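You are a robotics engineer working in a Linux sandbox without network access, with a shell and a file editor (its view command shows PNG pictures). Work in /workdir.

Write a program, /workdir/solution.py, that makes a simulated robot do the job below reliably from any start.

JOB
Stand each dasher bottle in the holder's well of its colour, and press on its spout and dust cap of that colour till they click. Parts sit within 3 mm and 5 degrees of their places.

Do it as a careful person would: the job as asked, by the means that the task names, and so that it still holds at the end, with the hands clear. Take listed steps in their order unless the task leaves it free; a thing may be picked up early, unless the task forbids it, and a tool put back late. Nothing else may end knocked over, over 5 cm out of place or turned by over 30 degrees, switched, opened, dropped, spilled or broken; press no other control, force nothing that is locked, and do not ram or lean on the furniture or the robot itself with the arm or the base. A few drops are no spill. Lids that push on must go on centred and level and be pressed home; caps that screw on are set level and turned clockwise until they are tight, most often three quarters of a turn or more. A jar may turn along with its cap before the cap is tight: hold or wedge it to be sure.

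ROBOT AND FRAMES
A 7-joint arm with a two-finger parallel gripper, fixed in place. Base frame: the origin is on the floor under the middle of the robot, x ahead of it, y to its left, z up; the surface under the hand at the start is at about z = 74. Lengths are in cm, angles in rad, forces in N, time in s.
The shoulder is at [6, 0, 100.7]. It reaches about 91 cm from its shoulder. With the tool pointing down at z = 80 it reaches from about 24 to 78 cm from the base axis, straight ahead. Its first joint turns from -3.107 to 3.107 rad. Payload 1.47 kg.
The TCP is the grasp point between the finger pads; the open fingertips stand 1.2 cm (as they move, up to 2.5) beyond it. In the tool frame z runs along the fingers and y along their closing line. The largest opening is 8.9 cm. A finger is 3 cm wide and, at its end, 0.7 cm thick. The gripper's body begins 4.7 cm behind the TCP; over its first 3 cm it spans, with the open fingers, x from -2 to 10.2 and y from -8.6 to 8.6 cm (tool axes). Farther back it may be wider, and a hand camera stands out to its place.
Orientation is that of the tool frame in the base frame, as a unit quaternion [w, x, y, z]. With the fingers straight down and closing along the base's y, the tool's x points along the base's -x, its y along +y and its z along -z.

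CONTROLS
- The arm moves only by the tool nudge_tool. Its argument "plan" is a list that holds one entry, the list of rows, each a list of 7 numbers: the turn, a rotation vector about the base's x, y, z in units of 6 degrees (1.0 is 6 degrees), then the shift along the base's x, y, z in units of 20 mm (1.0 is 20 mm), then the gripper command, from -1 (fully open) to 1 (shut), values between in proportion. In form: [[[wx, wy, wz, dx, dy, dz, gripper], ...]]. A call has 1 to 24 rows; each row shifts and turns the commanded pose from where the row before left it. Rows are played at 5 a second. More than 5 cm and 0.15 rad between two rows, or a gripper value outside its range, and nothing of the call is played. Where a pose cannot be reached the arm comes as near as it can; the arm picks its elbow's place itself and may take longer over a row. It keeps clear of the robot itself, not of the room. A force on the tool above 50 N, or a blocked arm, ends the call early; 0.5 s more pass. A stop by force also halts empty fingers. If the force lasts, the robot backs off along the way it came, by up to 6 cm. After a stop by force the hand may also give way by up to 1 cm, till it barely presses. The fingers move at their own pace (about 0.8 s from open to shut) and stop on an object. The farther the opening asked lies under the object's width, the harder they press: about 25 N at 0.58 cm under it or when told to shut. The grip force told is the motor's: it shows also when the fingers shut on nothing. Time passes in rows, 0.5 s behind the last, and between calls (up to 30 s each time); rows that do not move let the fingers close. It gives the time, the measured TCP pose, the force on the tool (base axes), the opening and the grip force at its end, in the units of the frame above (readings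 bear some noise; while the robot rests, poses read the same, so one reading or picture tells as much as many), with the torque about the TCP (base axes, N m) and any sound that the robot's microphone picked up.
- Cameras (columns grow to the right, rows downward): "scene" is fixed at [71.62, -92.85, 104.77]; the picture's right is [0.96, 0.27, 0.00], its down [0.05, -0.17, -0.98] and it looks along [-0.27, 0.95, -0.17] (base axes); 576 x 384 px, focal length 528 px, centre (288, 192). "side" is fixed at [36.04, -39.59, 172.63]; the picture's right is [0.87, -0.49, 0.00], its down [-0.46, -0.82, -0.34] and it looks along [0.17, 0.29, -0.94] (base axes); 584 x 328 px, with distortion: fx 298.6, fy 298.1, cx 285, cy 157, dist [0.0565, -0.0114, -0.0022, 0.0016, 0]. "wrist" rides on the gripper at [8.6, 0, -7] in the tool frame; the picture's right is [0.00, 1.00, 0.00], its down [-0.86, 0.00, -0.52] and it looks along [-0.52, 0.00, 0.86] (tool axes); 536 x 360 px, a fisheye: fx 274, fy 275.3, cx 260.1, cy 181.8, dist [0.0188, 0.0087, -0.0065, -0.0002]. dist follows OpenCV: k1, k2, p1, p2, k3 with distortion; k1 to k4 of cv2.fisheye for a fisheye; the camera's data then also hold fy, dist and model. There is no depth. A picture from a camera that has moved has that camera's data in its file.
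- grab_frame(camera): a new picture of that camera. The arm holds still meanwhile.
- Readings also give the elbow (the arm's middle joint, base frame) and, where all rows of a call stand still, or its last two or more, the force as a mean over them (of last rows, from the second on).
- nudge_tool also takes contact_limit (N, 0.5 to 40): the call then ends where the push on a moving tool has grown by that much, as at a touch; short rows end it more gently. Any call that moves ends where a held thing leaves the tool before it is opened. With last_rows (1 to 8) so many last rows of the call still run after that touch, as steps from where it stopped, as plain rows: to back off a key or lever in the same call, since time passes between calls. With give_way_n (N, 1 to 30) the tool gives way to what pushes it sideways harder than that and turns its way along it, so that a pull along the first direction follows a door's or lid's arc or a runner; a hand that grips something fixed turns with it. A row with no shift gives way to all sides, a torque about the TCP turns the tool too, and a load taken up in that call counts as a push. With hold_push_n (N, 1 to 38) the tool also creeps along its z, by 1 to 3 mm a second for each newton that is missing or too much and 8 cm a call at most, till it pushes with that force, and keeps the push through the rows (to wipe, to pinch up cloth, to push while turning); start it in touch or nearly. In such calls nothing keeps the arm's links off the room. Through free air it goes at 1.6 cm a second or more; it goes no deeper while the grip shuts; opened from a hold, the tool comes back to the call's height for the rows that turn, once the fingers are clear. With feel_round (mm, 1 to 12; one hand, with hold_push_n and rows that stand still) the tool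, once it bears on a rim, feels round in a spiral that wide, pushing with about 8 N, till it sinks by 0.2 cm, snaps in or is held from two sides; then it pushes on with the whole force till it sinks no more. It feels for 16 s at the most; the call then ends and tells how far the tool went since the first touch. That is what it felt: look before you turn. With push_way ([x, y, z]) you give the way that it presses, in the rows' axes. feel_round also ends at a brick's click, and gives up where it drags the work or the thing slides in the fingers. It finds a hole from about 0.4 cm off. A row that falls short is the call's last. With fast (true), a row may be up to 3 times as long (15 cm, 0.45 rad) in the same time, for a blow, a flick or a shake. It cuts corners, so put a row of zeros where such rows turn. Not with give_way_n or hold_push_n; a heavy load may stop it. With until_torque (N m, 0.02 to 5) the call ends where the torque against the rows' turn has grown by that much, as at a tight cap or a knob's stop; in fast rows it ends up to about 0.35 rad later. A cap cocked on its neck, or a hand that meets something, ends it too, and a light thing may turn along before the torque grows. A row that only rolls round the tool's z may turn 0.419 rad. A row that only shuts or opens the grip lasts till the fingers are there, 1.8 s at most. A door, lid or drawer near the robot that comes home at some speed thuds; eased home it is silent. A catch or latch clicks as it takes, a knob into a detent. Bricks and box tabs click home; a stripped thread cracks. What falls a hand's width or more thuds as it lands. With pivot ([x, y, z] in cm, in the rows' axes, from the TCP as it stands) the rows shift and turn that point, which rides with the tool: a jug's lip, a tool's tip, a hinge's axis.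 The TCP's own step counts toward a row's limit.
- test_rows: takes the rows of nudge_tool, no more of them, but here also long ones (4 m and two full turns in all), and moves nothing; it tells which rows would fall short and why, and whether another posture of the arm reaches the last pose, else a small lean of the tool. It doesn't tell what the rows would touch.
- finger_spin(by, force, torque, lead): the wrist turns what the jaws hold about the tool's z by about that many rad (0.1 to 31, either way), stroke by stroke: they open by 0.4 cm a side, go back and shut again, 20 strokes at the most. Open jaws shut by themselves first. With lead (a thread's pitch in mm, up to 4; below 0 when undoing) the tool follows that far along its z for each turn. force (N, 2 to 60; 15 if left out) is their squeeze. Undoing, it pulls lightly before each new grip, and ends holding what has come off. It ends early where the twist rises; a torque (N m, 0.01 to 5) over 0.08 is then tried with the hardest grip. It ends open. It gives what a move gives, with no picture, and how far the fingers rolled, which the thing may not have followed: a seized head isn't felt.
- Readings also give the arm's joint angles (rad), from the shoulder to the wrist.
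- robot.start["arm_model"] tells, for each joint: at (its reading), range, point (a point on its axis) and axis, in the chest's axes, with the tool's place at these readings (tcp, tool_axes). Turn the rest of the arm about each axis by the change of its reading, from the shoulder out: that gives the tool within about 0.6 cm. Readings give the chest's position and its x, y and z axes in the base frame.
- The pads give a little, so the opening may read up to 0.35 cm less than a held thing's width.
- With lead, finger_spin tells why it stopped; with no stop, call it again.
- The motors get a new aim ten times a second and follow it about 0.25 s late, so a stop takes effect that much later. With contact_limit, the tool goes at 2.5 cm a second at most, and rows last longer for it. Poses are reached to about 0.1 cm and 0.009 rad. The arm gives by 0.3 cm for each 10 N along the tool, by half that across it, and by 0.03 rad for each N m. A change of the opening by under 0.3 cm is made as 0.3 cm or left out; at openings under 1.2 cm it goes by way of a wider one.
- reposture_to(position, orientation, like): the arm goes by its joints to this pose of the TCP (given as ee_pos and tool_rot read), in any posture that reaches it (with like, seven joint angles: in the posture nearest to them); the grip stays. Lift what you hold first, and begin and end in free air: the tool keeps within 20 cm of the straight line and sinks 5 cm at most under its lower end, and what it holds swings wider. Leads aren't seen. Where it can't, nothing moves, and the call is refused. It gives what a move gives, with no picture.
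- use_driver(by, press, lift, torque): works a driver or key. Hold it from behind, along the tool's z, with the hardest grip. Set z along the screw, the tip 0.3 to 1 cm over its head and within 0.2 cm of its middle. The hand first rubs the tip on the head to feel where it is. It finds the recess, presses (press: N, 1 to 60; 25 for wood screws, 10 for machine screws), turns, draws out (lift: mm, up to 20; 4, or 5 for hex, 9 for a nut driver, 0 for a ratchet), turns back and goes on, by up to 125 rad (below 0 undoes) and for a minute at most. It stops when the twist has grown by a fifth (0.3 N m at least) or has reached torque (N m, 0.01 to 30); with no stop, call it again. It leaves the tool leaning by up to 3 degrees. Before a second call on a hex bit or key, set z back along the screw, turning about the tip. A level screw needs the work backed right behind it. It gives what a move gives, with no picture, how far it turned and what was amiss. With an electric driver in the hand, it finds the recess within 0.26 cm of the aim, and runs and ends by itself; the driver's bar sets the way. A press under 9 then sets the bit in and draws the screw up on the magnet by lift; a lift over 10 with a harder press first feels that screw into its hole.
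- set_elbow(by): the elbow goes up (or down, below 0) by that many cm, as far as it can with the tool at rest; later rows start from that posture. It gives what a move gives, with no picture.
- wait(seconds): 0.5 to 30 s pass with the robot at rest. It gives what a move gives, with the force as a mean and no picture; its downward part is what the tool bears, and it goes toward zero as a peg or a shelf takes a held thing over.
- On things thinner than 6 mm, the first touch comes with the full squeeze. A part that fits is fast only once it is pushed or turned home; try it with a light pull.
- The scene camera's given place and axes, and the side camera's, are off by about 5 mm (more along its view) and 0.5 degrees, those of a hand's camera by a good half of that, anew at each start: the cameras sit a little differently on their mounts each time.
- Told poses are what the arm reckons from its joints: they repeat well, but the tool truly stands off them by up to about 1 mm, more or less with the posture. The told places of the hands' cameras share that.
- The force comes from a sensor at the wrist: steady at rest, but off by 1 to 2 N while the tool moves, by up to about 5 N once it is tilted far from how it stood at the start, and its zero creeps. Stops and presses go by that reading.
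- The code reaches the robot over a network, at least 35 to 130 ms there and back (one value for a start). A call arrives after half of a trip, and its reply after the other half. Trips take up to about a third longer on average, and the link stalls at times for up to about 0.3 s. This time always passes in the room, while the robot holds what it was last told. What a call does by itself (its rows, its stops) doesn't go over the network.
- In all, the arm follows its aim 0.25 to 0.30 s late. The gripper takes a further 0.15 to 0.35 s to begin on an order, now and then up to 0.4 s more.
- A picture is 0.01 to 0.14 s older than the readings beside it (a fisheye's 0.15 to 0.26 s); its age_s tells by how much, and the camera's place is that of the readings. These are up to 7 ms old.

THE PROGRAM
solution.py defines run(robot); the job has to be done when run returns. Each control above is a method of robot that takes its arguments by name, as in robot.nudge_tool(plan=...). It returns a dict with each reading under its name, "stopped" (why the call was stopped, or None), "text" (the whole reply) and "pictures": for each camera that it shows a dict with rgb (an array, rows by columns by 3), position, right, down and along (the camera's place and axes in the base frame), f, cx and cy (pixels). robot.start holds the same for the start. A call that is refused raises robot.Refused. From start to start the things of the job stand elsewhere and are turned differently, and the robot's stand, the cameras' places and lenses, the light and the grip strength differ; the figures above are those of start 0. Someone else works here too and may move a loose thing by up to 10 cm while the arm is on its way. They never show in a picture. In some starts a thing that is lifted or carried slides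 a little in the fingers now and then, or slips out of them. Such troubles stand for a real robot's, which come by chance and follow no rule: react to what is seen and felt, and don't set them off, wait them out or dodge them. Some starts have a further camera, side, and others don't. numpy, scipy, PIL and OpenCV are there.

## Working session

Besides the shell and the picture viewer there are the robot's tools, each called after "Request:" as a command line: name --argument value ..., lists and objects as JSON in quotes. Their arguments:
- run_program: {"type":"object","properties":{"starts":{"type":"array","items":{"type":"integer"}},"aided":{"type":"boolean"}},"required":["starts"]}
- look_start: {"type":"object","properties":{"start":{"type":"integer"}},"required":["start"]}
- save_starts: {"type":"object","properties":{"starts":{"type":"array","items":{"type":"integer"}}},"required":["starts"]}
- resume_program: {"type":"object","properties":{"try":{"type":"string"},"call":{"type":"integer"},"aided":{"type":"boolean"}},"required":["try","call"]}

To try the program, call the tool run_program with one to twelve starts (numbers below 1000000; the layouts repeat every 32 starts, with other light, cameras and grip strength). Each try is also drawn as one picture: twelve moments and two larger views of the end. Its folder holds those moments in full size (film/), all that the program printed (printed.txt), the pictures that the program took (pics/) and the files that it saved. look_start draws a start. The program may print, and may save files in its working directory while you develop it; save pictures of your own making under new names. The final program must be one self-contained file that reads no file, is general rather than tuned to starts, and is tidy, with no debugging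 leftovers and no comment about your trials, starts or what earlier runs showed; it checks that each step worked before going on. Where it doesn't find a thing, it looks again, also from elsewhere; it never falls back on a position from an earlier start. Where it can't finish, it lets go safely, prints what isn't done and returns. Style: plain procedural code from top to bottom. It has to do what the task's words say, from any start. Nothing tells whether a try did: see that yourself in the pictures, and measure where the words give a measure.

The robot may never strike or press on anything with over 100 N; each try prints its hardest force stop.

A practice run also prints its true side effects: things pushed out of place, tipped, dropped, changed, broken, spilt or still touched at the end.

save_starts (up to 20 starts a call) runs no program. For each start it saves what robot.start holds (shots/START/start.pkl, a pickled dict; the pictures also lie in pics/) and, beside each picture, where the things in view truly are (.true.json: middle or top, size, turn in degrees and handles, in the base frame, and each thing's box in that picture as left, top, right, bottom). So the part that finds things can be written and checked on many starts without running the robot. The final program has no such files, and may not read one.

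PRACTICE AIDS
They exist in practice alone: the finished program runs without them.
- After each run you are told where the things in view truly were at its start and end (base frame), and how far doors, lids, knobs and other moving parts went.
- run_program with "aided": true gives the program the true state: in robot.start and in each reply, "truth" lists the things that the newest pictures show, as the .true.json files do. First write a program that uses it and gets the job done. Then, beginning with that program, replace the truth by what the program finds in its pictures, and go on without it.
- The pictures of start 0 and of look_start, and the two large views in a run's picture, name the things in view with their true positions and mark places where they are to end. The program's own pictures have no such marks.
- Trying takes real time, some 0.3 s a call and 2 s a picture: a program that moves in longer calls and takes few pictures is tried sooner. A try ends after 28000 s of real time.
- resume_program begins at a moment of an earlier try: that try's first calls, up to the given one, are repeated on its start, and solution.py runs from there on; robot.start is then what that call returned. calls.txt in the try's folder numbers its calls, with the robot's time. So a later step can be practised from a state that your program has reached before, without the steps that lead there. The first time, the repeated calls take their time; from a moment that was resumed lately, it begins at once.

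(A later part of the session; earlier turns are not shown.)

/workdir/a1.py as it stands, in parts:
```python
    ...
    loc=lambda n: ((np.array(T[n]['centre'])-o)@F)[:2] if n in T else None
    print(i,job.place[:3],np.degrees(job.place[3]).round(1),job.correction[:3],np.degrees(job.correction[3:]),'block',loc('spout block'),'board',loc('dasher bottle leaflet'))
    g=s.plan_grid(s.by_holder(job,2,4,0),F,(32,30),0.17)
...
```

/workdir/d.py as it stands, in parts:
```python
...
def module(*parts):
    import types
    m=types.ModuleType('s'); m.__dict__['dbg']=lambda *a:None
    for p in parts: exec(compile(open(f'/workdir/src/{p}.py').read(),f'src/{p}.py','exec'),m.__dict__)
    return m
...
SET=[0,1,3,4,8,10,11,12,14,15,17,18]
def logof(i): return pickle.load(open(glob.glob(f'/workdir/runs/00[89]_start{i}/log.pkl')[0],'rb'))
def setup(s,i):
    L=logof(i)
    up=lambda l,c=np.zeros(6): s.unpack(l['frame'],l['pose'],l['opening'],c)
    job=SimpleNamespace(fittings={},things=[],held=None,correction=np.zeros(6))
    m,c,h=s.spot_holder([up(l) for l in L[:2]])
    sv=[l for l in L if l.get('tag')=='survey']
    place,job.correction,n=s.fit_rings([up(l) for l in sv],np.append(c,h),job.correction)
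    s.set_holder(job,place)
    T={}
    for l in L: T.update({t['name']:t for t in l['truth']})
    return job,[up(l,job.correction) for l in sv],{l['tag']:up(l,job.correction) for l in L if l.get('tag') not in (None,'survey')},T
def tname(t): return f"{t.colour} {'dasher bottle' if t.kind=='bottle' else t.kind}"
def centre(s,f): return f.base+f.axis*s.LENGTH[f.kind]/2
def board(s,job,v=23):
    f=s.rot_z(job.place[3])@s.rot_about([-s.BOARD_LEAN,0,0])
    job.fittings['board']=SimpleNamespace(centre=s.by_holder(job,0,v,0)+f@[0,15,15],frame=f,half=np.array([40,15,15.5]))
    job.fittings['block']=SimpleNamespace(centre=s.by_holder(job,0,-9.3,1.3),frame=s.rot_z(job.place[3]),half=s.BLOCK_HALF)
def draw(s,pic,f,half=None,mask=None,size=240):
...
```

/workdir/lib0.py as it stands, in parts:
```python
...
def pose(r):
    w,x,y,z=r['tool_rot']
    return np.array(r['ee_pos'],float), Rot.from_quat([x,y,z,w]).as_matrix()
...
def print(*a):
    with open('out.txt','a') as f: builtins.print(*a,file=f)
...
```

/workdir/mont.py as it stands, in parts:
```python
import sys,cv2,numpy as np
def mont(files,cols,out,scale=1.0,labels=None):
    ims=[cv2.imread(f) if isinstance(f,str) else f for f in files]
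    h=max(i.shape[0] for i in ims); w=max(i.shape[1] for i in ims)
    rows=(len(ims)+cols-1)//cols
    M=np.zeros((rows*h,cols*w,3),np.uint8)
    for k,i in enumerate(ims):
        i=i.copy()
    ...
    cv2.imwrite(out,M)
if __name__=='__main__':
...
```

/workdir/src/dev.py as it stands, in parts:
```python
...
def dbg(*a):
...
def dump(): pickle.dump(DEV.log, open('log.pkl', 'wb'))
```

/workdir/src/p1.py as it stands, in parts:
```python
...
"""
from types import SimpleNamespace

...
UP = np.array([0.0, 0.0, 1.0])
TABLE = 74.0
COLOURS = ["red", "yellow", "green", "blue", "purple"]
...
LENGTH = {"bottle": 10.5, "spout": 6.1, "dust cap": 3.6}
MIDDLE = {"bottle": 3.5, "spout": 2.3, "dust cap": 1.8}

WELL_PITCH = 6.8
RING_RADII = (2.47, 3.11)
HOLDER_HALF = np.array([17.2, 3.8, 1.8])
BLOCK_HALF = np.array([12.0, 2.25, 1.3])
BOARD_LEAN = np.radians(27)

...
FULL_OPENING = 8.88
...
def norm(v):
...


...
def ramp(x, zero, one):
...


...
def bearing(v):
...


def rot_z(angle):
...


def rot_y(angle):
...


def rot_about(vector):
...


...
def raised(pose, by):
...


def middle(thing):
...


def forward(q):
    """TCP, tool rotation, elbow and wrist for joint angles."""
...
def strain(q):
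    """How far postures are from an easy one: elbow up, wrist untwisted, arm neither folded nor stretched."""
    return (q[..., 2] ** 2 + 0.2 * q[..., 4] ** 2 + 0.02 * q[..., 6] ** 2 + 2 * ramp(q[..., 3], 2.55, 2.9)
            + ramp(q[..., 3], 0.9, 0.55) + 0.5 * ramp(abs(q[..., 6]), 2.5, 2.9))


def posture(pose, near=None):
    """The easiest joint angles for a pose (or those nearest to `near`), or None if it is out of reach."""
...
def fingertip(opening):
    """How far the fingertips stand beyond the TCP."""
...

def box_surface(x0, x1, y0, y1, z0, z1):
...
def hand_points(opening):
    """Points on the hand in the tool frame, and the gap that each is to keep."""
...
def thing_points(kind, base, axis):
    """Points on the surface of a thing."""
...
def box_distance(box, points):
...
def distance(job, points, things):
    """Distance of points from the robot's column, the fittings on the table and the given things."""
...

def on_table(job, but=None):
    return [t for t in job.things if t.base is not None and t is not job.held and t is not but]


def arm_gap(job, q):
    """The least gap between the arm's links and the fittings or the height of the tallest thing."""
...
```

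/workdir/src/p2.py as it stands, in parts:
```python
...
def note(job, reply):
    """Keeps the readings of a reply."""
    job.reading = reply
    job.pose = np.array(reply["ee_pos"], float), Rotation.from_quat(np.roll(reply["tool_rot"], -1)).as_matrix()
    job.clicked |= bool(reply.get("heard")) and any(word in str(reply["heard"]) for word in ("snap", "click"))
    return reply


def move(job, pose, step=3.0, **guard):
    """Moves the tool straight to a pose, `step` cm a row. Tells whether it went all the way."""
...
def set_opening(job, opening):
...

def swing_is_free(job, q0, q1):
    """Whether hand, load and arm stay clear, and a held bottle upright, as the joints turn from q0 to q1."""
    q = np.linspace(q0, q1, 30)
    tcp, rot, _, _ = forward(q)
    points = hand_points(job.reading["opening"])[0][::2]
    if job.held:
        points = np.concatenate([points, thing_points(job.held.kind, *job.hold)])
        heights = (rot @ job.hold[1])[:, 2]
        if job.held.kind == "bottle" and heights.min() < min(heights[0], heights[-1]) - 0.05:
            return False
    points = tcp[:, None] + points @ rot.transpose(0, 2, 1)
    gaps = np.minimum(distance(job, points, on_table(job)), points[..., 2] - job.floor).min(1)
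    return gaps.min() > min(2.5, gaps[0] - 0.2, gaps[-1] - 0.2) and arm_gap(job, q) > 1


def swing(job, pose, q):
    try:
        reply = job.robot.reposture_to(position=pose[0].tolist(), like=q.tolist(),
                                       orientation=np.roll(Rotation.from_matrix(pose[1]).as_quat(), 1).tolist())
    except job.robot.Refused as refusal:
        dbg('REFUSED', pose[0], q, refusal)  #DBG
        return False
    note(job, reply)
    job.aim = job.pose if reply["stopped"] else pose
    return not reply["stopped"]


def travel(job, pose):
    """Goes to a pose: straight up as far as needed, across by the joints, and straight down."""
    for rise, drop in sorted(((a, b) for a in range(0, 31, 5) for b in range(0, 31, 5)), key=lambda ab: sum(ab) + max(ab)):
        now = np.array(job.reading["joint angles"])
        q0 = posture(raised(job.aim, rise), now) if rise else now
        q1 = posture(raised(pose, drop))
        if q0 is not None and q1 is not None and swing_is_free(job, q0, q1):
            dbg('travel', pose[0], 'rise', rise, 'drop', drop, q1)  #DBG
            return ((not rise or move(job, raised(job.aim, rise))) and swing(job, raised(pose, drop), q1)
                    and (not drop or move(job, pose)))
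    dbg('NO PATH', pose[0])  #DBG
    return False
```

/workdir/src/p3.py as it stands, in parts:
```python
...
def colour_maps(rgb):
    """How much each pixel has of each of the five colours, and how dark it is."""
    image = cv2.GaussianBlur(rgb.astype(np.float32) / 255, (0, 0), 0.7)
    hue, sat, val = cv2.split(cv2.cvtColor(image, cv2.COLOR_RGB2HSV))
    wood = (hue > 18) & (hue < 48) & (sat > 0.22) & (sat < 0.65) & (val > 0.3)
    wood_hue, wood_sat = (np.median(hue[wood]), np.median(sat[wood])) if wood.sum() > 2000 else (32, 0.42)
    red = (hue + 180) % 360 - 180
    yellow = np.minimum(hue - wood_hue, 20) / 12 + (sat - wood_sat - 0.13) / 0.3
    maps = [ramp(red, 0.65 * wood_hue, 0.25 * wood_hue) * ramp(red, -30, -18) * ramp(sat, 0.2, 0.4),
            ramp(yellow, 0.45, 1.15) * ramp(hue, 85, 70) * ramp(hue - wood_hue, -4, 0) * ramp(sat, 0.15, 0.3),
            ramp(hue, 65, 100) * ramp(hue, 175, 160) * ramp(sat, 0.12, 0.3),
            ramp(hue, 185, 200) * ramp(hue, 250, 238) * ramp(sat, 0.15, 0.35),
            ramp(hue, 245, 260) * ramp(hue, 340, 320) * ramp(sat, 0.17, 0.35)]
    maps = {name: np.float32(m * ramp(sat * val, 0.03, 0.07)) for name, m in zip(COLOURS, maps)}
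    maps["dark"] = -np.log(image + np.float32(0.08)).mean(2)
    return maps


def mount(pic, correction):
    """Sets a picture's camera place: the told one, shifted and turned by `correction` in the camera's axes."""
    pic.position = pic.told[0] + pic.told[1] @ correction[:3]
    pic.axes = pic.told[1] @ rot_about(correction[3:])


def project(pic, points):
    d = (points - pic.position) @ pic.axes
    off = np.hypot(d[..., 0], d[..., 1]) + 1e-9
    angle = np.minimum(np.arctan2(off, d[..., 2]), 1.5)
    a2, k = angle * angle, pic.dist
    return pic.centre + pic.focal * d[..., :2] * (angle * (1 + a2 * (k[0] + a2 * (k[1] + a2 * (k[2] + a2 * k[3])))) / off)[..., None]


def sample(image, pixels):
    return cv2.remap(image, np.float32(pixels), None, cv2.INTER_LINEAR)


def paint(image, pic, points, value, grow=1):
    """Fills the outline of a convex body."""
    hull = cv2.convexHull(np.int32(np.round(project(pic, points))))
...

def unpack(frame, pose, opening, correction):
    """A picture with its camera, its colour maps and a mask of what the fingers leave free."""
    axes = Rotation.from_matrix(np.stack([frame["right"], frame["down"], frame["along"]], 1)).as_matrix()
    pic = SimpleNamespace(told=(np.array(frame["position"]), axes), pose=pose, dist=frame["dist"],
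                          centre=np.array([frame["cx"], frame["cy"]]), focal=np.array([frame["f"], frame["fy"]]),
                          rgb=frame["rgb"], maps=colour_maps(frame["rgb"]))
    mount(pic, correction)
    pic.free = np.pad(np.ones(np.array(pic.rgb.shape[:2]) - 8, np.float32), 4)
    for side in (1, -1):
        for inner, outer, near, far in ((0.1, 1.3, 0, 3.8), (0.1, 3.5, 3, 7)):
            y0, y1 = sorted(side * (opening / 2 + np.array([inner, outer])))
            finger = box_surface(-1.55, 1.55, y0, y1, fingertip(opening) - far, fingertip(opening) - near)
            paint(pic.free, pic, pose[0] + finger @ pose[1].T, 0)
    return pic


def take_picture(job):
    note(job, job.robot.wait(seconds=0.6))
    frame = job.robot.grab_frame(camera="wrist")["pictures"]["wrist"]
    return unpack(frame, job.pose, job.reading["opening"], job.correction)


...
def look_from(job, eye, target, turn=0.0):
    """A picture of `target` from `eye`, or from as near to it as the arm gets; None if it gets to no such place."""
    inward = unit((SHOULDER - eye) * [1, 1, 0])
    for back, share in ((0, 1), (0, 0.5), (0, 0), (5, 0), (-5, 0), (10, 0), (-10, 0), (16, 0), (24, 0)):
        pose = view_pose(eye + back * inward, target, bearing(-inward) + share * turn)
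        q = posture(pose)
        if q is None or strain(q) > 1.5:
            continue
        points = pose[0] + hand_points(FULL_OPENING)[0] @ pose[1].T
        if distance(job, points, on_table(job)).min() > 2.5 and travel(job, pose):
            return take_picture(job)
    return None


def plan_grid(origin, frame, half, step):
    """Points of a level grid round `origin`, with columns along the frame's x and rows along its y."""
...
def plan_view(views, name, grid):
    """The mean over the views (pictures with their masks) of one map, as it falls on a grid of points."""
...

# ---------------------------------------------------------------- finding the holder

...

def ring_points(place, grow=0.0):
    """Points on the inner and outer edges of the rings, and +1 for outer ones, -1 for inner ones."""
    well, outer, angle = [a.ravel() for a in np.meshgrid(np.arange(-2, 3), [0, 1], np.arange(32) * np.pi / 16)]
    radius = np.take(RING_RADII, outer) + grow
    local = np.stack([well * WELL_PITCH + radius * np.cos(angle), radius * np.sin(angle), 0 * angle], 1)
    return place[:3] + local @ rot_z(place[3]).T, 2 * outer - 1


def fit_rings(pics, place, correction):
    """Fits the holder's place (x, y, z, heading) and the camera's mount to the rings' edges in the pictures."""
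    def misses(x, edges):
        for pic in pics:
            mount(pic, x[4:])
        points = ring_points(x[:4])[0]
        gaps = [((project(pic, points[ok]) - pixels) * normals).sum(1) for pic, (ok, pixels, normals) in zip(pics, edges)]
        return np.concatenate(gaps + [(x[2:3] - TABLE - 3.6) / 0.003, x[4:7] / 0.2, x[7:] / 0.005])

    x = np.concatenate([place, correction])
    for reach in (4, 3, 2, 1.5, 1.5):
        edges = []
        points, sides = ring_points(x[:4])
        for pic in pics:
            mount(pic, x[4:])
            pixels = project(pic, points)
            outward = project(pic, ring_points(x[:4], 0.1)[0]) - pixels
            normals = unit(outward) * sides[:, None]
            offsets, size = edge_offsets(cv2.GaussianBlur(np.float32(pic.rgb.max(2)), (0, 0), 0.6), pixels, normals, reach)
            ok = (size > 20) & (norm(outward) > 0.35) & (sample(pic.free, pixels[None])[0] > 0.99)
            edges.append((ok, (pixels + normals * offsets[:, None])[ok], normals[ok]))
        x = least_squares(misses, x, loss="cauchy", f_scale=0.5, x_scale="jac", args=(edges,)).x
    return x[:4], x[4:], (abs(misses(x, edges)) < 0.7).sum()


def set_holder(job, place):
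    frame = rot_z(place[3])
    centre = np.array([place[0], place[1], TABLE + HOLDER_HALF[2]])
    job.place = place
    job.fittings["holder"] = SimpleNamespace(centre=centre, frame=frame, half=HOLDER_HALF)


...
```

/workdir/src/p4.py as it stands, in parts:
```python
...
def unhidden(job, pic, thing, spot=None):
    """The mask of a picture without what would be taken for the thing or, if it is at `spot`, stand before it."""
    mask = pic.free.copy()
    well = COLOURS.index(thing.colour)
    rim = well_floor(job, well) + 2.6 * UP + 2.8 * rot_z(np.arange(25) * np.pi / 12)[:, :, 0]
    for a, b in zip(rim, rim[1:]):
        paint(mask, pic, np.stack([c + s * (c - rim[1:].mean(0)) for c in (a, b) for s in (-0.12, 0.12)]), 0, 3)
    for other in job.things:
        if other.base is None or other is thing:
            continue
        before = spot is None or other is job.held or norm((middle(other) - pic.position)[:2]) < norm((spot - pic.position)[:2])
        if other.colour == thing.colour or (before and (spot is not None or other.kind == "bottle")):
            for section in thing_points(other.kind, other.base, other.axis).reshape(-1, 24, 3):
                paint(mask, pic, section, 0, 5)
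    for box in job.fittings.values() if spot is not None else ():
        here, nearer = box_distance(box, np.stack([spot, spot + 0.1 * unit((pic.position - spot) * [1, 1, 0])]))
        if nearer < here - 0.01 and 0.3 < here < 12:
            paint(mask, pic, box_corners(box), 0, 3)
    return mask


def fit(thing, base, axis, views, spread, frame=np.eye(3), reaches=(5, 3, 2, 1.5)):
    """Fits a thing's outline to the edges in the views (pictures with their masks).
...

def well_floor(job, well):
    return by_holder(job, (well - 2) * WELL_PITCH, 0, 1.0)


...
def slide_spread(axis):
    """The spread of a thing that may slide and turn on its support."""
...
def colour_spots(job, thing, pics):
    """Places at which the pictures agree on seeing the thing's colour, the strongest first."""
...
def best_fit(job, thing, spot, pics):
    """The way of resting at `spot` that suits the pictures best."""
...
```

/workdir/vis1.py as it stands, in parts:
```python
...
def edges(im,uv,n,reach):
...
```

```bash
cd /workdir && cat > a4.py <<'EOF'
from d import *
s=module('p1','p2','p3','p4')
for i in SET:
    job,pics,close,T=setup(s,i); board(s,job)
    F=s.rot_z(job.place[3]); true=np.array(T['spout block']['centre'])+F@[0,9.28,0]
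    allp=pics+list(close.values())
    p2,c2,n=s.fit_rings(allp,job.place,job.correction)
    out=[]
    for c in (job.correction,c2):
        for p in allp: s.mount(p,c)
        E=[]
        for col in s.COLOURS:
            th=SimpleNamespace(kind='dust cap',colour=col,base=None); t=T[col+' dust cap']; tc=np.array(t['centre']); p=close[col+' dust cap']
            if t['tilt']<80: continue
            y=np.radians(t['yaw']); a=(s.rot_z(y)@s.rot_y(0.072))[:,0]
            f=max((s.fit(th,tc-1.8*a*[k,k,1],a*[k,k,1],[(p,p.free)],s.slide_spread(a)) for k in (1,-1)),key=lambda f:f.match); E.append((centre(s,f)-tc)[:2])
        out.append((np.mean(E,0),np.std(E,0)))
    print(i,'holder err',(job.place[:3]-true)[:2],(p2[:3]-true)[:2],'dcorr',(c2-job.correction)[:3],np.degrees(c2-job.correction)[3:],'caps',*out[0],'|',*out[1])
job,pics,close,T=setup(s,15); board(s,job)
th=SimpleNamespace(kind='bottle',colour='blue',base=None)
sp=s.colour_spots(job,th,pics); print(sp,T['blue dasher bottle']['centre'])
print(s.best_fit(job,th,sp[0],pics))
EOF
python3 a4.py
```

```text
Traceback (most recent call last):
  File "/workdir/a4.py", line 13, in <module>
    th=SimpleNamespace(kind='dust cap',colour=col,base=None); t=T[col+' dust cap']; tc=np.array(t['centre']); p=close[col+' dust cap']
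                                                                                                                ~~~~~^^^^^^^^^^^^^^^^^
KeyError: 'yellow dust cap'
```

```bash
cd /workdir && sed -i "s/    for col in s.COLOURS:/    for col in [c for c in s.COLOURS if c+' dust cap' in close]:/" a4.py && python3 a4.py
```

```text
0 holder err [0.03 0.02] [0.02 0.03] dcorr [ 0.11  0.07 -0.22] [ 0.1  -0.15  0.07] caps [-0.01  0.1 ] [0.1  0.06] | [-0.04  0.08] [0.09 0.04]
1 holder err [-0.1  -0.01] [-0.08 -0.01] dcorr [-0.09  0.04  0.06] [0.07 0.12 0.07] caps [-0.05 -0.03] [0.01 0.04] | [-0.08 -0.01] [0.02 0.05]
3 holder err [0.03 0.07] [0.04 0.05] dcorr [-0.03  0.    0.21] [0.01 0.02 0.04] caps [0.04 0.02] [0.07 0.02] | [0.03 0.04] [0.06 0.02]
4 holder err [-0.05  0.  ] [-0.04 -0.01] dcorr [ 0.05 -0.09 -0.04] [-0.11 -0.09 -0.11] caps [-0.05 -0.06] [0.06 0.01] | [-0.03 -0.04] [0.05 0.02]
8 holder err [0.21 0.03] [0.21 0.01] dcorr [-0.01  0.03  0.2 ] [0.04 0.01 0.05] caps [-0.04 -0.12] [0.47 0.22] | [-0.05 -0.13] [0.47 0.22]
10 holder err [ 0.03 -0.09] [ 0.01 -0.06] dcorr [-0.07 -0.19  0.2 ] [-0.26  0.04 -0.23] caps [ 0.   -0.19] [0.08 0.05] | [ 0.02 -0.12] [0.09 0.06]
11 holder err [ 0.07 -0.07] [ 0.07 -0.07] dcorr [-0.09  0.02  0.08] [ 0.04  0.11 -0.03] caps [0.09 0.17] [0.15 0.51] | [0.11 0.1 ] [0.23 0.37]
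12 holder err [0.1  0.01] [ 0.11 -0.  ] dcorr [-0.03 -0.02  0.05] [-0.02  0.03 -0.03] caps [-0.1  -0.22] [0.35 0.37] | [ 0.04 -0.22] [0.06 0.4 ]
14 holder err [ 0.05 -0.  ] [ 0.05 -0.01] dcorr [-0.05 -0.02  0.08] [-0.01  0.07  0.07] caps [-0.03 -0.03] [0.04 0.05] | [-0.02 -0.02] [0.04 0.05]
15 holder err [ 0.76 -1.05] [ 0.77 -1.07] dcorr [ 0.01 -0.05  0.04] [-0.07 -0.02 -0.04] caps [-0.24 -0.19] [0.38 0.37] | [-0.17 -0.18] [0.26 0.37]
17 holder err [ 0.03 -0.02] [ 0.03 -0.02] dcorr [-0.05 -0.02  0.05] [-0.03  0.06 -0.04] caps [ 0.05 -0.01] [0.05 0.05] | [0.03 0.01] [0.05 0.05]
18 holder err [ 0.01 -0.06] [ 0.01 -0.08] dcorr [ 0.02 -0.07  0.06] [-0.1  -0.03 -0.05] caps [ 0.2 -0.2] [0.47 0.17] | [-0.29 -0.1 ] [0.55 0.09]
[array([24.79, 70.05, 76.2 ]), array([55.97, 46.31, 76.2 ]), array([32.56, 43.94, 76.2 ]), array([27.49, 66.74, 78.  ])] [26.2, 68.9, 79.2]
namespace(kind='bottle', base=array([27.66, 67.67, 76.2 ]), axis=array([-0.73,  0.69, -0.  ]), match=np.float64(0.3085210873419866), shown=np.float64(0.9022082018927445))
```

```bash
cd /workdir && python3 - <<'EOF'
t=open('src/p1.py').read()
t=t.replace("from types import SimpleNamespace","from itertools import product\nfrom types import SimpleNamespace")
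t=t.replace('''def on_table(job, but=None):
    return [t for t in job.things if t.base is not None and t is not job.held and t is not but]
''','''def located(job, but=None):
    return [t for t in job.things if t.base is not None and t is not but]


def by_holder(job, along, behind, height):
    """The point that far along the row of wells, behind it and above the table."""
    return np.array([*job.place[:2], TABLE + height]) + rot_z(job.place[3]) @ [along, behind, 0]


def well_floor(job, colour):
    return by_holder(job, (COLOURS.index(colour) - 2) * WELL_PITCH, 0, WELL_FLOOR)
''')
t=t.replace("WELL_PITCH = 6.8\n","WELL_PITCH = 6.8\nWELL_FLOOR = 1.0\n")
t=t.replace("+ ramp(q[..., 3], 0.9, 0.55) + 0.5","+ ramp(q[..., 3], 0.9, 0.55) + ramp(q[..., 1], -0.6, -1.1) + 0.5")
open('src/p1.py','w').write(t)

t=open('src/p2.py').read()
a=t.index("def swing_is_free"); 
t=t[:a]+'''def swing_is_free(job, q0, q1):
    """Whether hand, load and arm stay clear, and a held bottle upright, as the joints turn from q0 to q1."""
    q = np.linspace(q0, q1, 30)
    tcp, rot, _, _ = forward(q)
    points = hand_points(job.reading["opening"])[0][::2]
    if job.held:
        points = np.concatenate([points, thing_points(job.held.kind, job.hold.base, job.hold.axis)])
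        upright = (rot @ job.hold.axis)[:, 2]
        if job.held.kind == "bottle" and upright.min() < min(upright[0], upright[-1]) - 0.05:
            return False
    points = tcp[:, None] + points @ rot.transpose(0, 2, 1)
    return points[..., 2].min() > job.floor and arm_gap(job, q) > 1 and distance(job, points, located(job)).min() > 1.5


def swing(job, pose, q):
    try:
        reply = job.robot.reposture_to(position=pose[0].tolist(), like=q.tolist(),
                                       orientation=np.roll(Rotation.from_matrix(pose[1]).as_quat(), 1).tolist())
    except job.robot.Refused:
        dbg('REFUSED', pose[0], q)  #DBG
        return False
    note(job, reply)
    job.aim = job.pose if reply["stopped"] else pose
    return not reply["stopped"]


def travel(job, pose):
    """Goes to a pose: straight up as far as needed, across by the joints, and straight down."""
    start, joints, load, refusals = job.aim, np.array(job.reading["joint angles"]), job.held, 0
    for rise, drop in sorted(product((0, 3, 6, 9, 12, 15, 20, 26, 33), repeat=2), key=lambda pair: sum(pair) + max(pair)):
        q0 = posture(raised(start, rise), joints) if rise else joints
        q1 = posture(raised(pose, drop))
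        if q0 is None or q1 is None or not swing_is_free(job, q0, q1):
            continue
        dbg('travel', pose[0], 'rise', rise, 'drop', drop, q1)  #DBG
        if norm(raised(start, rise)[0] - job.aim[0]) > 0.1 and not move(job, raised(start, rise)):
            return False
        if swing(job, raised(pose, drop), q1):
            return job.held is load and (not drop or move(job, pose, step=2))
        refusals += 1
        if job.reading["stopped"] or refusals == 3:
            return False
    dbg('NO PATH', pose[0])  #DBG
    return False
'''
t=t.replace('''    job.clicked |= bool(reply.get("heard")) and any(word in str(reply["heard"]) for word in ("snap", "click"))
''','''    job.clicked |= any(word in str(reply.get("heard")) for word in ("snap", "click"))
    if job.held and reply["opening"] < 0.45 * job.hold.width:
        dbg('SLIPPED OUT', job.held.colour, job.held.kind)  #DBG
        job.held = None
''')
open('src/p2.py','w').write(t)

t=open('src/p3.py').read()
t=t.replace("on_table(job)","located(job)")
t=t.replace('''    return maps
''','''    maps["wood"] = np.float32(ramp(abs(hue - wood_hue), 14, 8) * ramp(sat / wood_sat, 0.5, 0.75) * ramp(val, 0.1, 0.2))
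    maps["edge"] = np.minimum(np.hypot(*np.gradient(np.log(image + np.float32(0.08)), axis=(0, 1))).max(2) * 8, 1)
    return maps
''',1)
t=t.replace('"""How much each pixel has of each of the five colours, and how dark it is."""','"""How much each pixel has of each of the five colours, and how dark it is, how like wood and how much of an edge."""')
a=t.index("# ---------------------------------------------------------------- finding the holder"); b=t.index("def ring_points")
t=t[:a]+'''# ---------------------------------------------------------------- finding the holder, the block, the board and the table

def spot_row(pics, names, grid, radius, pitch):
    """How well five rings in a row show in the named maps, and the row's centre and heading."""
    step = norm(grid[0, 1] - grid[0, 0])
    off = abs(norm(plan_grid(np.zeros(3), np.eye(3), [step * np.ceil(radius / step + 4)] * 2, step)) - radius) / step
    kernel = np.float32((off < 1) / (off < 1).sum() - (abs(off - 3) < 1) / (abs(off - 3) < 1).sum())
    views = [(pic, pic.free) for pic in pics]
    rings = {name: np.sqrt(np.clip(cv2.filter2D(plan_view(views, name, grid), -1, kernel), 0, 1)) for name in set(names)}
    best = (-1, None)
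    for heading in np.radians(np.arange(0, 360, 1.0)):
        along = rot_z(heading)[:2, 0] * pitch / step
        total = sum(np.roll(rings[name], np.int32(np.round((2 - i) * along)), (1, 0)) for i, name in enumerate(names)) / 5
        if total.max() > best[0]:
            best = (total.max(), np.append(grid.reshape(-1, 3)[total.argmax()], heading))
    return best


'''+t[b:]
a=t.index("def set_holder")
t=t[:a]+'''def standing_box(place, half):
    return SimpleNamespace(centre=np.array([place[0], place[1], TABLE + half[2]]), frame=rot_z(place[3]), half=half)


def leaning_board(foot, heading):
    """The room that the leaflet's board takes, from a point on its foot line."""
    frame = rot_z(heading) @ rot_about([-BOARD_LEAN, 0, 0])
    return SimpleNamespace(centre=foot + frame @ [0, 15, 10], frame=frame, half=np.array([40, 15, 20.5]))


def find_holder(job):
    """Looks round from high up until the coloured rings show."""
    pics = []
    for heading in np.radians([0, 45, 22, -40, 85, -20, 65]):
        eye = rot_z(heading) @ [48, 0, TABLE + 52]
        pics += filter(None, [look_from(job, eye, eye - 52 * UP)])
        if len(pics) >= 2:
            grid = plan_grid(np.array([35, 10, TABLE + 2 * HOLDER_HALF[2]]), np.eye(3), (60, 80), 0.4)
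            match, job.place = spot_row(pics, COLOURS, grid, np.mean(RING_RADII), WELL_PITCH)
            dbg('holder', match, job.place)  #DBG
            if match > 0.4:
                return True
    return False


def find_block(job, pics):
    grid = plan_grid(by_holder(job, 0, -4, 2 * BLOCK_HALF[2]), np.eye(3), (32, 32), 0.2)
    match, place = spot_row(pics, ["edge"] * 5, grid, 0.88, 4.8)
    dbg('block', match, place)  #DBG
    if match > 0.25:
        job.fittings["block"] = standing_box(place, BLOCK_HALF)


def find_board(job, pics):
    """Finds the line behind the holder at which the wood ends."""
    best = -1
    for heading in job.place[3] + np.radians(np.arange(-8, 9)):
        grid = plan_grid(by_holder(job, 5, 26, 0), rot_z(heading), (13, 10), 0.25)
        wood = plan_view([(pic, pic.free) for pic in pics], "wood", grid).mean(1)
        falls = wood[:-4] - wood[4:]
        if falls.max() > best:
            best = falls.max()
            job.fittings["board"] = leaning_board(grid[falls.argmax() + 1].mean(0), heading)


def find_table(job, pics):
    """Finds spots that lie well inside the table's edges."""
    grid = plan_grid(by_holder(job, 4, 0, 0), rot_z(job.place[3]), (36, 30), 0.5)
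    wood = np.uint8(plan_view([(pic, pic.free) for pic in pics], "wood", grid) > 0.6)
    wood = cv2.morphologyEx(wood, cv2.MORPH_OPEN, np.ones((7, 7)))
    if wood.any():
        cv2.fillConvexPoly(wood, cv2.convexHull(cv2.findNonZero(wood)), 1)
    inside = cv2.distanceTransform(np.pad(wood, 1), cv2.DIST_L2, 5)[1:-1, 1:-1] * 0.5 > 6
    job.spots = grid[::5, ::5][inside[::5, ::5]]


def look_round(job, shift=0.0):
    """Pictures of the whole work place from five sides."""
    set_opening(job, FULL_OPENING)
    pics = []
    for along, behind, height, turn in ((-13, -11, 40, 0.7), (-13, 8, 42, 0), (2, 0, 38, -1.2), (17, 8, 42, 0), (15, -11, 40, 0.8)):
        eye = by_holder(job, along + shift, behind + shift / 2, height)
        pics += filter(None, [look_from(job, eye, by_holder(job, along * 0.6 + shift, behind * 0.6, 0), turn)])
    return pics
'''
a=t.index("def unpack"); b=t.index("def take_picture")
t=t[:a]+'''def mount(pic, correction):
    """Sets a picture's camera place (the told one, corrected in the camera's axes) and masks the fingers in it."""
    aim_camera(pic, correction)
    pic.free = np.pad(np.ones(np.array(pic.rgb.shape[:2]) - 8, np.float32), 4)
    tip = fingertip(pic.opening)
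    for side, (thickness, near, far) in product((1, -1), ((1.3, 0, 3.8), (3.5, 3, 7))):
        inner, outer = sorted(side * (pic.opening / 2 + np.array([0.1, thickness])))
        paint(pic.free, pic, pic.pose[0] + box_surface(-1.55, 1.55, inner, outer, tip - far, tip - near) @ pic.pose[1].T, 0)


def unpack(frame, pose, opening, correction):
    axes = Rotation.from_matrix(np.stack([frame["right"], frame["down"], frame["along"]], 1)).as_matrix()
    pic = SimpleNamespace(told=(np.array(frame["position"]), axes), pose=pose, opening=opening, dist=frame["dist"],
                          centre=np.array([frame["cx"], frame["cy"]]), focal=np.array([frame["f"], frame["fy"]]),
                          rgb=frame["rgb"], maps=colour_maps(frame["rgb"]))
    mount(pic, correction)
    return pic


'''+t[b:]
t=t.replace('''def mount(pic, correction):
    """Sets a picture's camera place: the told one, shifted and turned by `correction` in the camera's axes."""
''','''def aim_camera(pic, correction):
''')
t=t.replace("            mount(pic, x[4:])\n        points = ring","            aim_camera(pic, x[4:])\n        points = ring")
t=t.replace("    return x[:4], x[4:], (abs(misses(x, edges)) < 0.7).sum()","    for pic in pics:\n        mount(pic, x[4:])\n    return x[:4], x[4:]")
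open('src/p3.py','w').write(t)

t=open('src/p4.py').read()
t=t.replace('''    well = COLOURS.index(thing.colour)
    rim = well_floor(job, well) + 2.6''','''    rim = well_floor(job, thing.colour) + 2.6''')
t=t.replace('''    for other in job.things:
        if other.base is None or other is thing:
            continue
        before = spot is None or other is job.held or norm((middle(other) - pic.position)[:2]) < norm((spot - pic.position)[:2])
        if other.colour == thing.colour or (before and (spot is not None or other.kind == "bottle")):
''','''    for other in located(job, but=thing):
        if spot is None:
            before = other.kind == "bottle"
        else:
            before = thing is not job.held and norm((middle(other) - pic.position)[:2]) < norm((spot - pic.position)[:2])
        if before or other.colour == thing.colour:
''')
t=t.replace("0.3 < here < 12","0.3 < here < 6")
a=t.index("def well_floor")
t=t[:a]+'''def seat(job, thing):
    """Where a thing's base belongs, or None while what it goes on is not in its place."""
    if thing.kind == "bottle":
        return well_floor(job, thing.colour)
    below = job.things[job.things.index(thing) - len(COLOURS)]
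    return below.base + SEAT_HEIGHT[thing.kind] * UP if below.home else None


def lying(kind, spot, heading):
    """Base and axis of a thing that lies with its middle over `spot`."""
    axis = (rot_z(heading) @ rot_y(LYING_DIP[kind]))[:, 0]
    return spot + LYING_HEIGHT[kind] * UP - MIDDLE[kind] * axis, axis


def rest_places(job, kind, spot):
    """Ways in which a thing may rest with its middle over `spot`: pairs of base and axis."""
    ground = sunk = TABLE
    for name, box in job.fittings.items():
        if name != "board" and box_distance(box, np.append(spot[:2], box.centre[2])) < -0.5:
            ground, sunk = box.centre[2] + box.half[2], TABLE + WELL_FLOOR
    places = [(np.append(spot[:2], z), UP) for z in {ground, sunk}]
    if kind == "dust cap":
        places.append((np.append(spot[:2], ground + LENGTH[kind]), -UP))
    return places + [lying(kind, np.append(spot[:2], ground), heading) for heading in np.arange(12) * np.pi / 6]


def stands(thing):
    return abs(thing.axis[2]) > 0.8


def slide_spread(axis):
    """The spread of a thing that may slide and turn on its support."""
    return [1, 1, 0.01, 0.001, 0.001, 0.001 if abs(axis[2]) > 0.9 else 0.5]


def colour_spots(job, thing, pics, layers, size):
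    """Places at which the pictures agree on seeing the thing's colour, at any of the groups of heights in `layers`."""
    views = [(pic, unhidden(job, pic, thing)) for pic in pics]
    grid = plan_grid(by_holder(job, 8, 4, 0), rot_z(job.place[3]), (40, 34), 0.3)
    maps = [np.mean([plan_view(views, thing.colour, grid + height * UP) for height in layer], 0) for layer in layers]
    strength = np.max([cv2.GaussianBlur(m, (0, 0), size) for m in maps], 0) * (box_distance(job.fittings["board"], grid) > 0.5)
    spots = []
    while len(spots) < 4 and strength.max() > 0.2:
        spots.append(grid.reshape(-1, 3)[strength.argmax()])
        strength[norm(grid - spots[-1]) < 1 + 0.8 * size] = 0
    return spots


def best_fit(job, thing, spot, pics):
    """The way of resting over `spot` that suits the pictures best."""
    ground = max([TABLE] + [b.centre[2] + b.half[2] for b in job.fittings.values() if box_distance(b, spot + UP) < -0.5])
    spot = np.append(spot[:2], ground + 1)
    views = [(pic, unhidden(job, pic, thing, spot)) for pic in pics]
    views.sort(key=lambda v: norm(v[0].position - spot) - 50 * sample(v[1], project(v[0], spot[None, None]))[0, 0])
    fits = [fit(thing, base, axis, views[:2], slide_spread(axis), reaches=(4, 2)) for base, axis in rest_places(job, thing.kind, spot)]
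    fits = [fit(thing, f.base, f.axis, views, slide_spread(f.axis), reaches=(3, 2, 1.5)) for f in sorted(fits, key=lambda f: -f.match)[:4]]
    level = max(fits, key=lambda f: f.match)
    propped = fit(thing, level.base, level.axis, views, [1, 1, 0.5, 0.2, 0.2, 0.3])
    return propped if propped.match > level.match + 0.12 and middle(propped)[2] > middle(level)[2] - 0.2 else level


def find_things(job, pics):
    """Finds all things that are not in their places yet: the bottles first, as they hide the rest."""
    loose = [t for t in job.things if not t.home]
    for thing in loose:
        thing.base = None
    for thing in (t for t in loose if t.kind == "bottle"):
        fits = [best_fit(job, thing, spot, pics) for layer in ((1, 3, 5, 7), (2.2,))
                for spot in colour_spots(job, thing, pics, [layer], 4)[:2]]
        best = max(fits, key=lambda f: f.match + 0.15 * stands(f), default=None)
        if best and best.match > LEAST_MATCH["bottle"]:
            thing.base, thing.axis, thing.match = best.base, best.axis, best.match
    for colour in COLOURS:
        parts = [t for t in loose if t.colour == colour and t.kind != "bottle"]
        spots = colour_spots(job, parts[0], pics, [(1.1,), (2.4,), (3.6,), (4.8,)], 1.6) if parts else []
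        choices = [[None] + [f for f in (best_fit(job, part, spot, pics) for spot in spots) if f.match > LEAST_MATCH[part.kind]]
                   for part in parts]
        apart = [pair for pair in product(*choices) if len(pair) < 2 or None in pair or norm(middle(pair[0]) - middle(pair[1])) > 1.4]
        for part, best in zip(parts, max(apart, key=lambda pair: sum(f.match - 0.3 for f in pair if f))):
            if best:
                part.base, part.axis, part.match = best.base, best.axis, best.match


def refit(job, thing, pic, reaches=(5, 3, 2, 1.5)):
    """Fits a thing to one picture, from where it is thought to be. A lying cap is tried both ways round."""
    views = [(pic, unhidden(job, pic, thing, middle(thing)))]
    places = [(thing.base, thing.axis)]
    if thing.kind == "dust cap" and not stands(thing):
        other = thing.axis * [-1, -1, 1]
        places.append((middle(thing) - MIDDLE[thing.kind] * other, other))
    fits = [fit(thing, base, axis, views, slide_spread(axis), reaches=reaches) for base, axis in places]
    return fits[-1] if fits[-1].match > fits[0].match + 0.1 else fits[0]
'''
open('src/p4.py','w').write(t)
t=open('src/p1.py').read()
t=t.replace('''MIDDLE = {"bottle": 3.5, "spout": 2.3, "dust cap": 1.8}
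''','''MIDDLE = {"bottle": 3.5, "spout": 2.3, "dust cap": 1.8}
LYING_HEIGHT = {"bottle": 2.2, "spout": 1.3, "dust cap": 0.82}
LYING_DIP = {"bottle": 0.0, "spout": 0.0, "dust cap": 0.072}
SEAT_HEIGHT = {"spout": 8.9, "dust cap": 3.0}
ENTRY_DEPTH = {"bottle": 2.6, "spout": 1.6, "dust cap": 3.0}
LEAST_MATCH = {"bottle": 0.22, "spout": 0.36, "dust cap": 0.42}
''')
open('src/p1.py','w').write(t)
t=open('d.py').read()
a=t.index("def setup"); b=t.index("def tname")
t=t[:a]+'''def newjob(s):
    return SimpleNamespace(fittings={},held=None,correction=np.zeros(6),things=[SimpleNamespace(kind=k,colour=c,base=None,axis=None,home=False,tries=0,failed=[]) for k in s.SECTIONS for c in s.COLOURS])
def setup(s,i,L=None):
    L=L or logof(i)
    up=lambda l,c=np.zeros(6): s.unpack(l['frame'],l['pose'],l['opening'],c)
    job=newjob(s)
    m,place=s.spot_row([up(l) for l in L[:2]],s.COLOURS,s.plan_grid(np.array([35,10,77.6]),np.eye(3),(60,80),0.4),2.8,6.8)
    sv=[up(l) for l in L[2:7]]
    job.place,job.correction=s.fit_rings(sv,place,job.correction)
    job.fittings['holder']=s.standing_box(job.place,s.HOLDER_HALF)
    T={}
    for l in L: T.update({t['name']:t for t in l['truth'] or []})
    return job,sv,{l['tag']:up(l,job.correction) for l in L if l.get('tag') not in (None,'survey')},T
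'''+t[b:]
open('d.py','w').write(t)
EOF
cat > a2.py <<'EOF'
from d import *
s=module('p1','p2','p3','p4')
for i in map(int,sys.argv[1:]):
    job,pics,close,T=setup(s,i); t0=time.time()
    ms=[]; s.dbg=lambda *a: ms.append(a[1])
    s.find_block(job,pics); s.find_board(job,pics); s.find_table(job,pics); t1=time.time()
    F=s.rot_z(job.place[3]); o=s.by_holder(job,0,0,0); bd=job.fittings['board']; foot=bd.centre-bd.frame@[0,15,10]
    sp=(job.spots-o)@F
    print(i,'info block',round(float(ms[0]),2),(job.fittings['block'].centre-T['spout block']['centre'])[:2],round(np.degrees(s.bearing(job.fittings['block'].frame[:,0]))-T['spout block']['yaw']),'foot',((foot-o)@F)[:2],((np.array(T['dasher bottle leaflet']['centre'])-foot)@s.rot_z(s.bearing(bd.frame[:,0])))[1].round(1),round(np.degrees(s.bearing(bd.frame[:,0]))-T['dasher bottle leaflet']['yaw']),'spots',sp.min(0)[:2],sp.max(0)[:2],round(t1-t0,1))
    s.find_things(job,pics)
    line={}
    for th in job.things:
        tc=np.array(T[tname(th)]['centre'])
        if th.base is None: txt='MISSING'
        else:
            txt=f"{th.match:.2f} e{np.linalg.norm(centre(s,th)-tc):.2f}"
            if tname(th) in close:
                f=s.refit(job,th,close[tname(th)]); txt+=f" c{f.match:.2f} e{np.linalg.norm(centre(s,f)-tc):.2f}{'FLIP' if f.axis@th.axis<0 else ''}"
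        line.setdefault(th.kind,[]).append(f"{txt.replace('0.','.'):18s}")
    for k,v in line.items(): print(f'{i:2d}',k[:3],'|'.join(v))
    pickle.dump((job,T),open(f'/tmp/job{i}.pkl','wb'))
EOF
cat > all2.sh <<'EOF'
(OMP_NUM_THREADS=1 python3 $1 0 1 3 4 8 10 > /tmp/o1 &  OMP_NUM_THREADS=1 python3 $1 11 12 14 15 17 18 > /tmp/o2; wait); cat /tmp/o1 /tmp/o2 | sort -k2,2 -s
EOF
time sh all2.sh a2.py
```

```text
 0 bot .75 e.11 c.50 e.19|.53 e.08 c.15 e.17|.71 e.05 c.52 e.05|.69 e.09 c.50 e.10|.66 e.08 c.48 e.16
 1 bot .89 e.05 c.53 e.13|.62 e.11 c.48 e.10|.73 e.13 c.53 e.17|.69 e.10 c.42 e.16|.66 e.13 c.52 e.14
 3 bot .79 e.11 c.58 e.17|.29 e.11 c.53 e.10|.83 e.14 c.55 e.10|.51 e.06 c.51 e.14|.71 e.07 c.59 e.04
 4 bot .78 e.13 c.47 e.21|.57 e.14 c.34 e.18|.69 e.12 c.41 e.20|.81 e.13 c.52 e.23|.76 e.06 c.43 e.18
 8 bot .82 e.29 c.60 e.22|.55 e.22 c.70 e.23|.78 e.27 c.57 e.20|.68 e.18 c.62 e.17|.71 e.38 c.49 e.33
10 bot .79 e.20 c.46 e.29|.57 e.30 c.36 e.29|.83 e.21 c.55 e.30|.71 e.19 c.40 e.20|.56 e.32 c.33 e.27
11 bot .79 e.18 c.41 e.27|.52 e.15 c.34 e.24|.80 e.08 c.42 e.14|.53 e.15 c.45 e.16|.63 e.11 c.50 e.10
12 bot .81 e.20 c.45 e.16|.44 e.14 c.56 e.11|.89 e.15 c.59 e.16|.85 e.11 c.58 e.14|.68 e.20 c.64 e.19
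14 bot .71 e.10 c.30 e.11|.51 e.07 c.39 e.22|.44 e.20 c.56 e.14|.57 e.08 c.29 e.15|.57 e.06 c.54 e.20
15 bot .68 e.09 c.60 e.17|.57 e.08 c.57 e.12|.82 e.08 c.52 e.14|.79 e.10 c.54 e.05|.82 e.11 c.56 e.14
17 bot .78 e.14 c.48 e.14|.67 e.10 c.47 e.14|.73 e.09 c.60 e.15|.84 e.07 c.64 e.08|.73 e.11 c.50 e.16
18 bot .78 e.08 c.51 e.12|.68 e.07 c.57 e.16|.78 e.12 c.67 e.22|.64 e.09 c.65 e.17|.80 e.09 c.51 e.14
 0 dus .84 e.53 c.69 e.52|.75 e.04          |.72 e.11 c.61 e.13|.73 e.11 c.65 e.18|.77 e.45 c.61 e.44
 1 dus .84 e.13 c.71 e.07|.74 e.19 c.71 e.05|.78 e.20 c.73 e.07|.72 e.12 c.66 e.10|.76 e.14 c.74 e.09
 3 dus .80 e.09 c.68 e.09|.81 e.03 c.70 e.03|.79 e.03 c.72 e.09|.78 e.11 c.73 e.12|.80 e.19 c.66 e.13
 4 dus .75 e.08 c.71 e.08|.76 e.08 c.69 e.17|.71 e.30 c.66 e.05|.70 e.07 c.69 e.07|.53 e.02 c.59 e.15
 8 dus .81 e.29 c.74 e.25|.78 e.12 c.71 e.20|.82 e.28 c.73 e.21|.79 e.22 c.73 e.28|.76 e.17 c.70 e.15
10 dus .77 e.22 c.59 e.14|.79 e.24 c.68 e.15|.76 e.26 c.73 e.22|.73 e.09 c.60 e.27|.77 e.33 c.75 e.23
11 dus .78 e.10 c.63 e.07|.72 e.11 c.66 e.07|.75 e.08 c.51 e.13|.74 e.17 c.73 e.14|.71 e.15 c.67 e.10
12 dus .80 e.11 c.67 e.10|.75 e.14 c.58 e.17|.83 e.12 c.65 e.15|.82 e.11 c.75 e.09|.79 e.08 c.65 e.18
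14 dus .72 e.08 c.67 e.10|.78 e.12 c.64 e.04|.63 e.19 c.60 e.19|.75 e.11 c.72 e.12|.75 e.09 c.72 e.04
15 dus .86 e.10 c.74 e.12|.82 e.11 c.71 e.04|.86 e.04 c.72 e.04|.83 e.08 c.74 e.04|.80 e.02 c.76 e.05
17 dus .84 e.19 c.67 e.20|.83 e.05 c.63 e.05|.83 e.11 c.72 e.12|.74 e.05 c.74 e.12|.85 e.05 c.75 e.03
18 dus .80 e.20 c.73 e.14|.83 e.10 c.70 e.05|.73 e.06 c.76 e.14|.70 e.14 c.64 e.27|.76 e.16 c.74 e.15
0 info block 0.79 [-0.04 -0.05] 180 foot [ 5.   25.25] 9.6 0 spots [-14.5 -15. ] [33.  22.5] 0.2
1 info block 0.8 [-0.17 -0.07] 180 foot [ 4.99 25.75] 9.7 0 spots [-14.5 -15. ] [33.  22.5] 0.2
3 info block 0.79 [ 0.03 -0.05] 0 foot [ 4.84 23.  ] 9.6 0 spots [-14.5 -15. ] [33.  22.5] 0.2
4 info block 0.78 [-0.1  -0.08] 180 foot [ 4.97 24.25] 9.7 0 spots [-14.5 -15. ] [33.  22.5] 0.2
8 info block 0.78 [0.22 0.11] 0 foot [ 5.03 24.5 ] 9.5 0 spots [-14.5 -15. ] [33.  22.5] 0.2
10 info block 0.77 [-0.02 -0.17] 180 foot [ 5.03 25.  ] 9.8 0 spots [-14.5 -15. ] [33.  22.5] 0.2
11 info block 0.78 [ 0.01 -0.14] 180 foot [ 4.97 24.  ] 9.7 0 spots [-14.5 -15. ] [33.  22.5] 0.2
12 info block 0.79 [0.11 0.09] 0 foot [ 4.98 25.  ] 9.8 0 spots [-14.5 -15. ] [33.  22.5] 0.2
14 info block 0.77 [-0.01 -0.07] 180 foot [ 5.03 24.5 ] 9.6 1 spots [-14.5 -15. ] [33.  22.5] 0.2
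15 info block 0.68 [-0.03  0.03] 0 foot [ 5.09 24.25] 9.5 0 spots [-14.5 -15. ] [33.  22.5] 0.2
17 info block 0.8 [-0.03 -0.09] 180 foot [ 5.04 24.75] 9.5 1 spots [-14.5 -15. ] [33.  22.5] 0.2
18 info block 0.79 [0.02 0.02] 0 foot [ 5.02 24.75] 9.6 0 spots [-14.5 -15. ] [33.  22.5] 0.3
 0 spo .61 e.17 c.59 e.16|.68 e.06 c.55 e.12|.64 e.06 c.55 e.06|.56 e.10 c.54 e.13|.62 e.13 c.56 e.10
 1 spo .62 e.20 c.56 e.14|.69 e.06 c.60 e.06|.65 e.28 c.61 e.17|.61 e.25 c.57 e.18|.66 e.10 c.69 e.07
 3 spo .67 e.11 c.61 e.13|.68 e.14 c.67 e.09|.65 e.09 c.75 e.07|.49 e.34 c.56 e.07|.60 e.07 c.57 e.07
 4 spo .63 e1.82 c.34 e1.78|.58 e.16 c.50 e.19|.57 e.22 c.53 e.11|.54 e.14 c.53 e.09|.58 e.24 c.55 e.17
 8 spo .61 e.23 c.46 e.32|.56 e.26 c.50 e.28|.61 e.11 c.57 e.17|.58 e.31 c.54 e.27|.54 e.18 c.61 e.20
10 spo .68 e.38 c.56 e.27|.67 e.40 c.59 e.29|.66 e.29 c.74 e.24|.43 e.29 c.51 e.23|.54 e.38 c.39 e.34
11 spo .64 e.22 c.56 e.02|.71 e.26 c.59 e.17|.61 e.40 c.52 e.36|.52 e.14 c.55 e.06|.66 e.30 c.58 e.19
12 spo .68 e.22 c.63 e.26|.67 e.17 c.65 e.24|.71 e.21 c.62 e.17|.73 e.17 c.55 e.19|.65 e.10 c.56 e.09
14 spo .54 e.29 c.48 e.18|.64 e.31 c.49 e.32|.51 e1.75 c.42 e1.80|.54 e.14 c.49 e.20|.63 e.18 c.55 e.19
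15 spo .68 e.16 c.65 e.06|.69 e.11 c.65 e.13|.69 e.09 c.61 e.11|.53 e.20 c.45 e.22|.69 e.12 c.66 e.12
17 spo .61 e.06 c.59 e.07|.66 e.04 c.62 e.13|.70 e.04 c.65 e.02|.70 e.17 c.62 e.18|.50 e.16 c.64 e.15
18 spo .70 e.20 c.57 e.19|.60 e.14 c.59 e.23|.64 e.32 c.49 e.24|.62 e.10 c.57 e.08|.66 e.39 c.60 e.02
real	2m8.208s
user	3m56.920s
sys	0m1.206s
```

```bash
cd /workdir && cat > a3.py <<'EOF'
from d import *
s=module('p1','p2','p3','p4')
ims=[]
for i,k in ((4,5),(14,7),(0,10)):
    _,pics,close,T=setup(s,i); job,T=pickle.load(open(f'/tmp/job{i}.pkl','rb')); th=job.things[k]
    print(th)
    for p in pics+[close[tname(th)]]: ims.append(draw(s,p,th,half=30,mask=s.unhidden(job,p,th,s.middle(th))))
mont(ims,6,'v/a.png')
EOF
python3 a3.py
```

```text
namespace(kind='spout', colour='red', base=array([49.96, 14.37, 74.05]), axis=array([-0.14,  0.2 ,  0.97]), home=False, tries=0, failed=[], match=np.float64(0.6317242314481533))
namespace(kind='spout', colour='green', base=array([31.66,  3.31, 74.07]), axis=array([0.27, 0.01, 0.96]), home=False, tries=0, failed=[], match=np.float64(0.5082382855550326))
namespace(kind='dust cap', colour='red', base=array([ 51.41, -28.26,  75.08]), axis=array([0.04, 0.99, 0.11]), home=False, tries=0, failed=[], match=np.float64(0.8388063997657638))
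```

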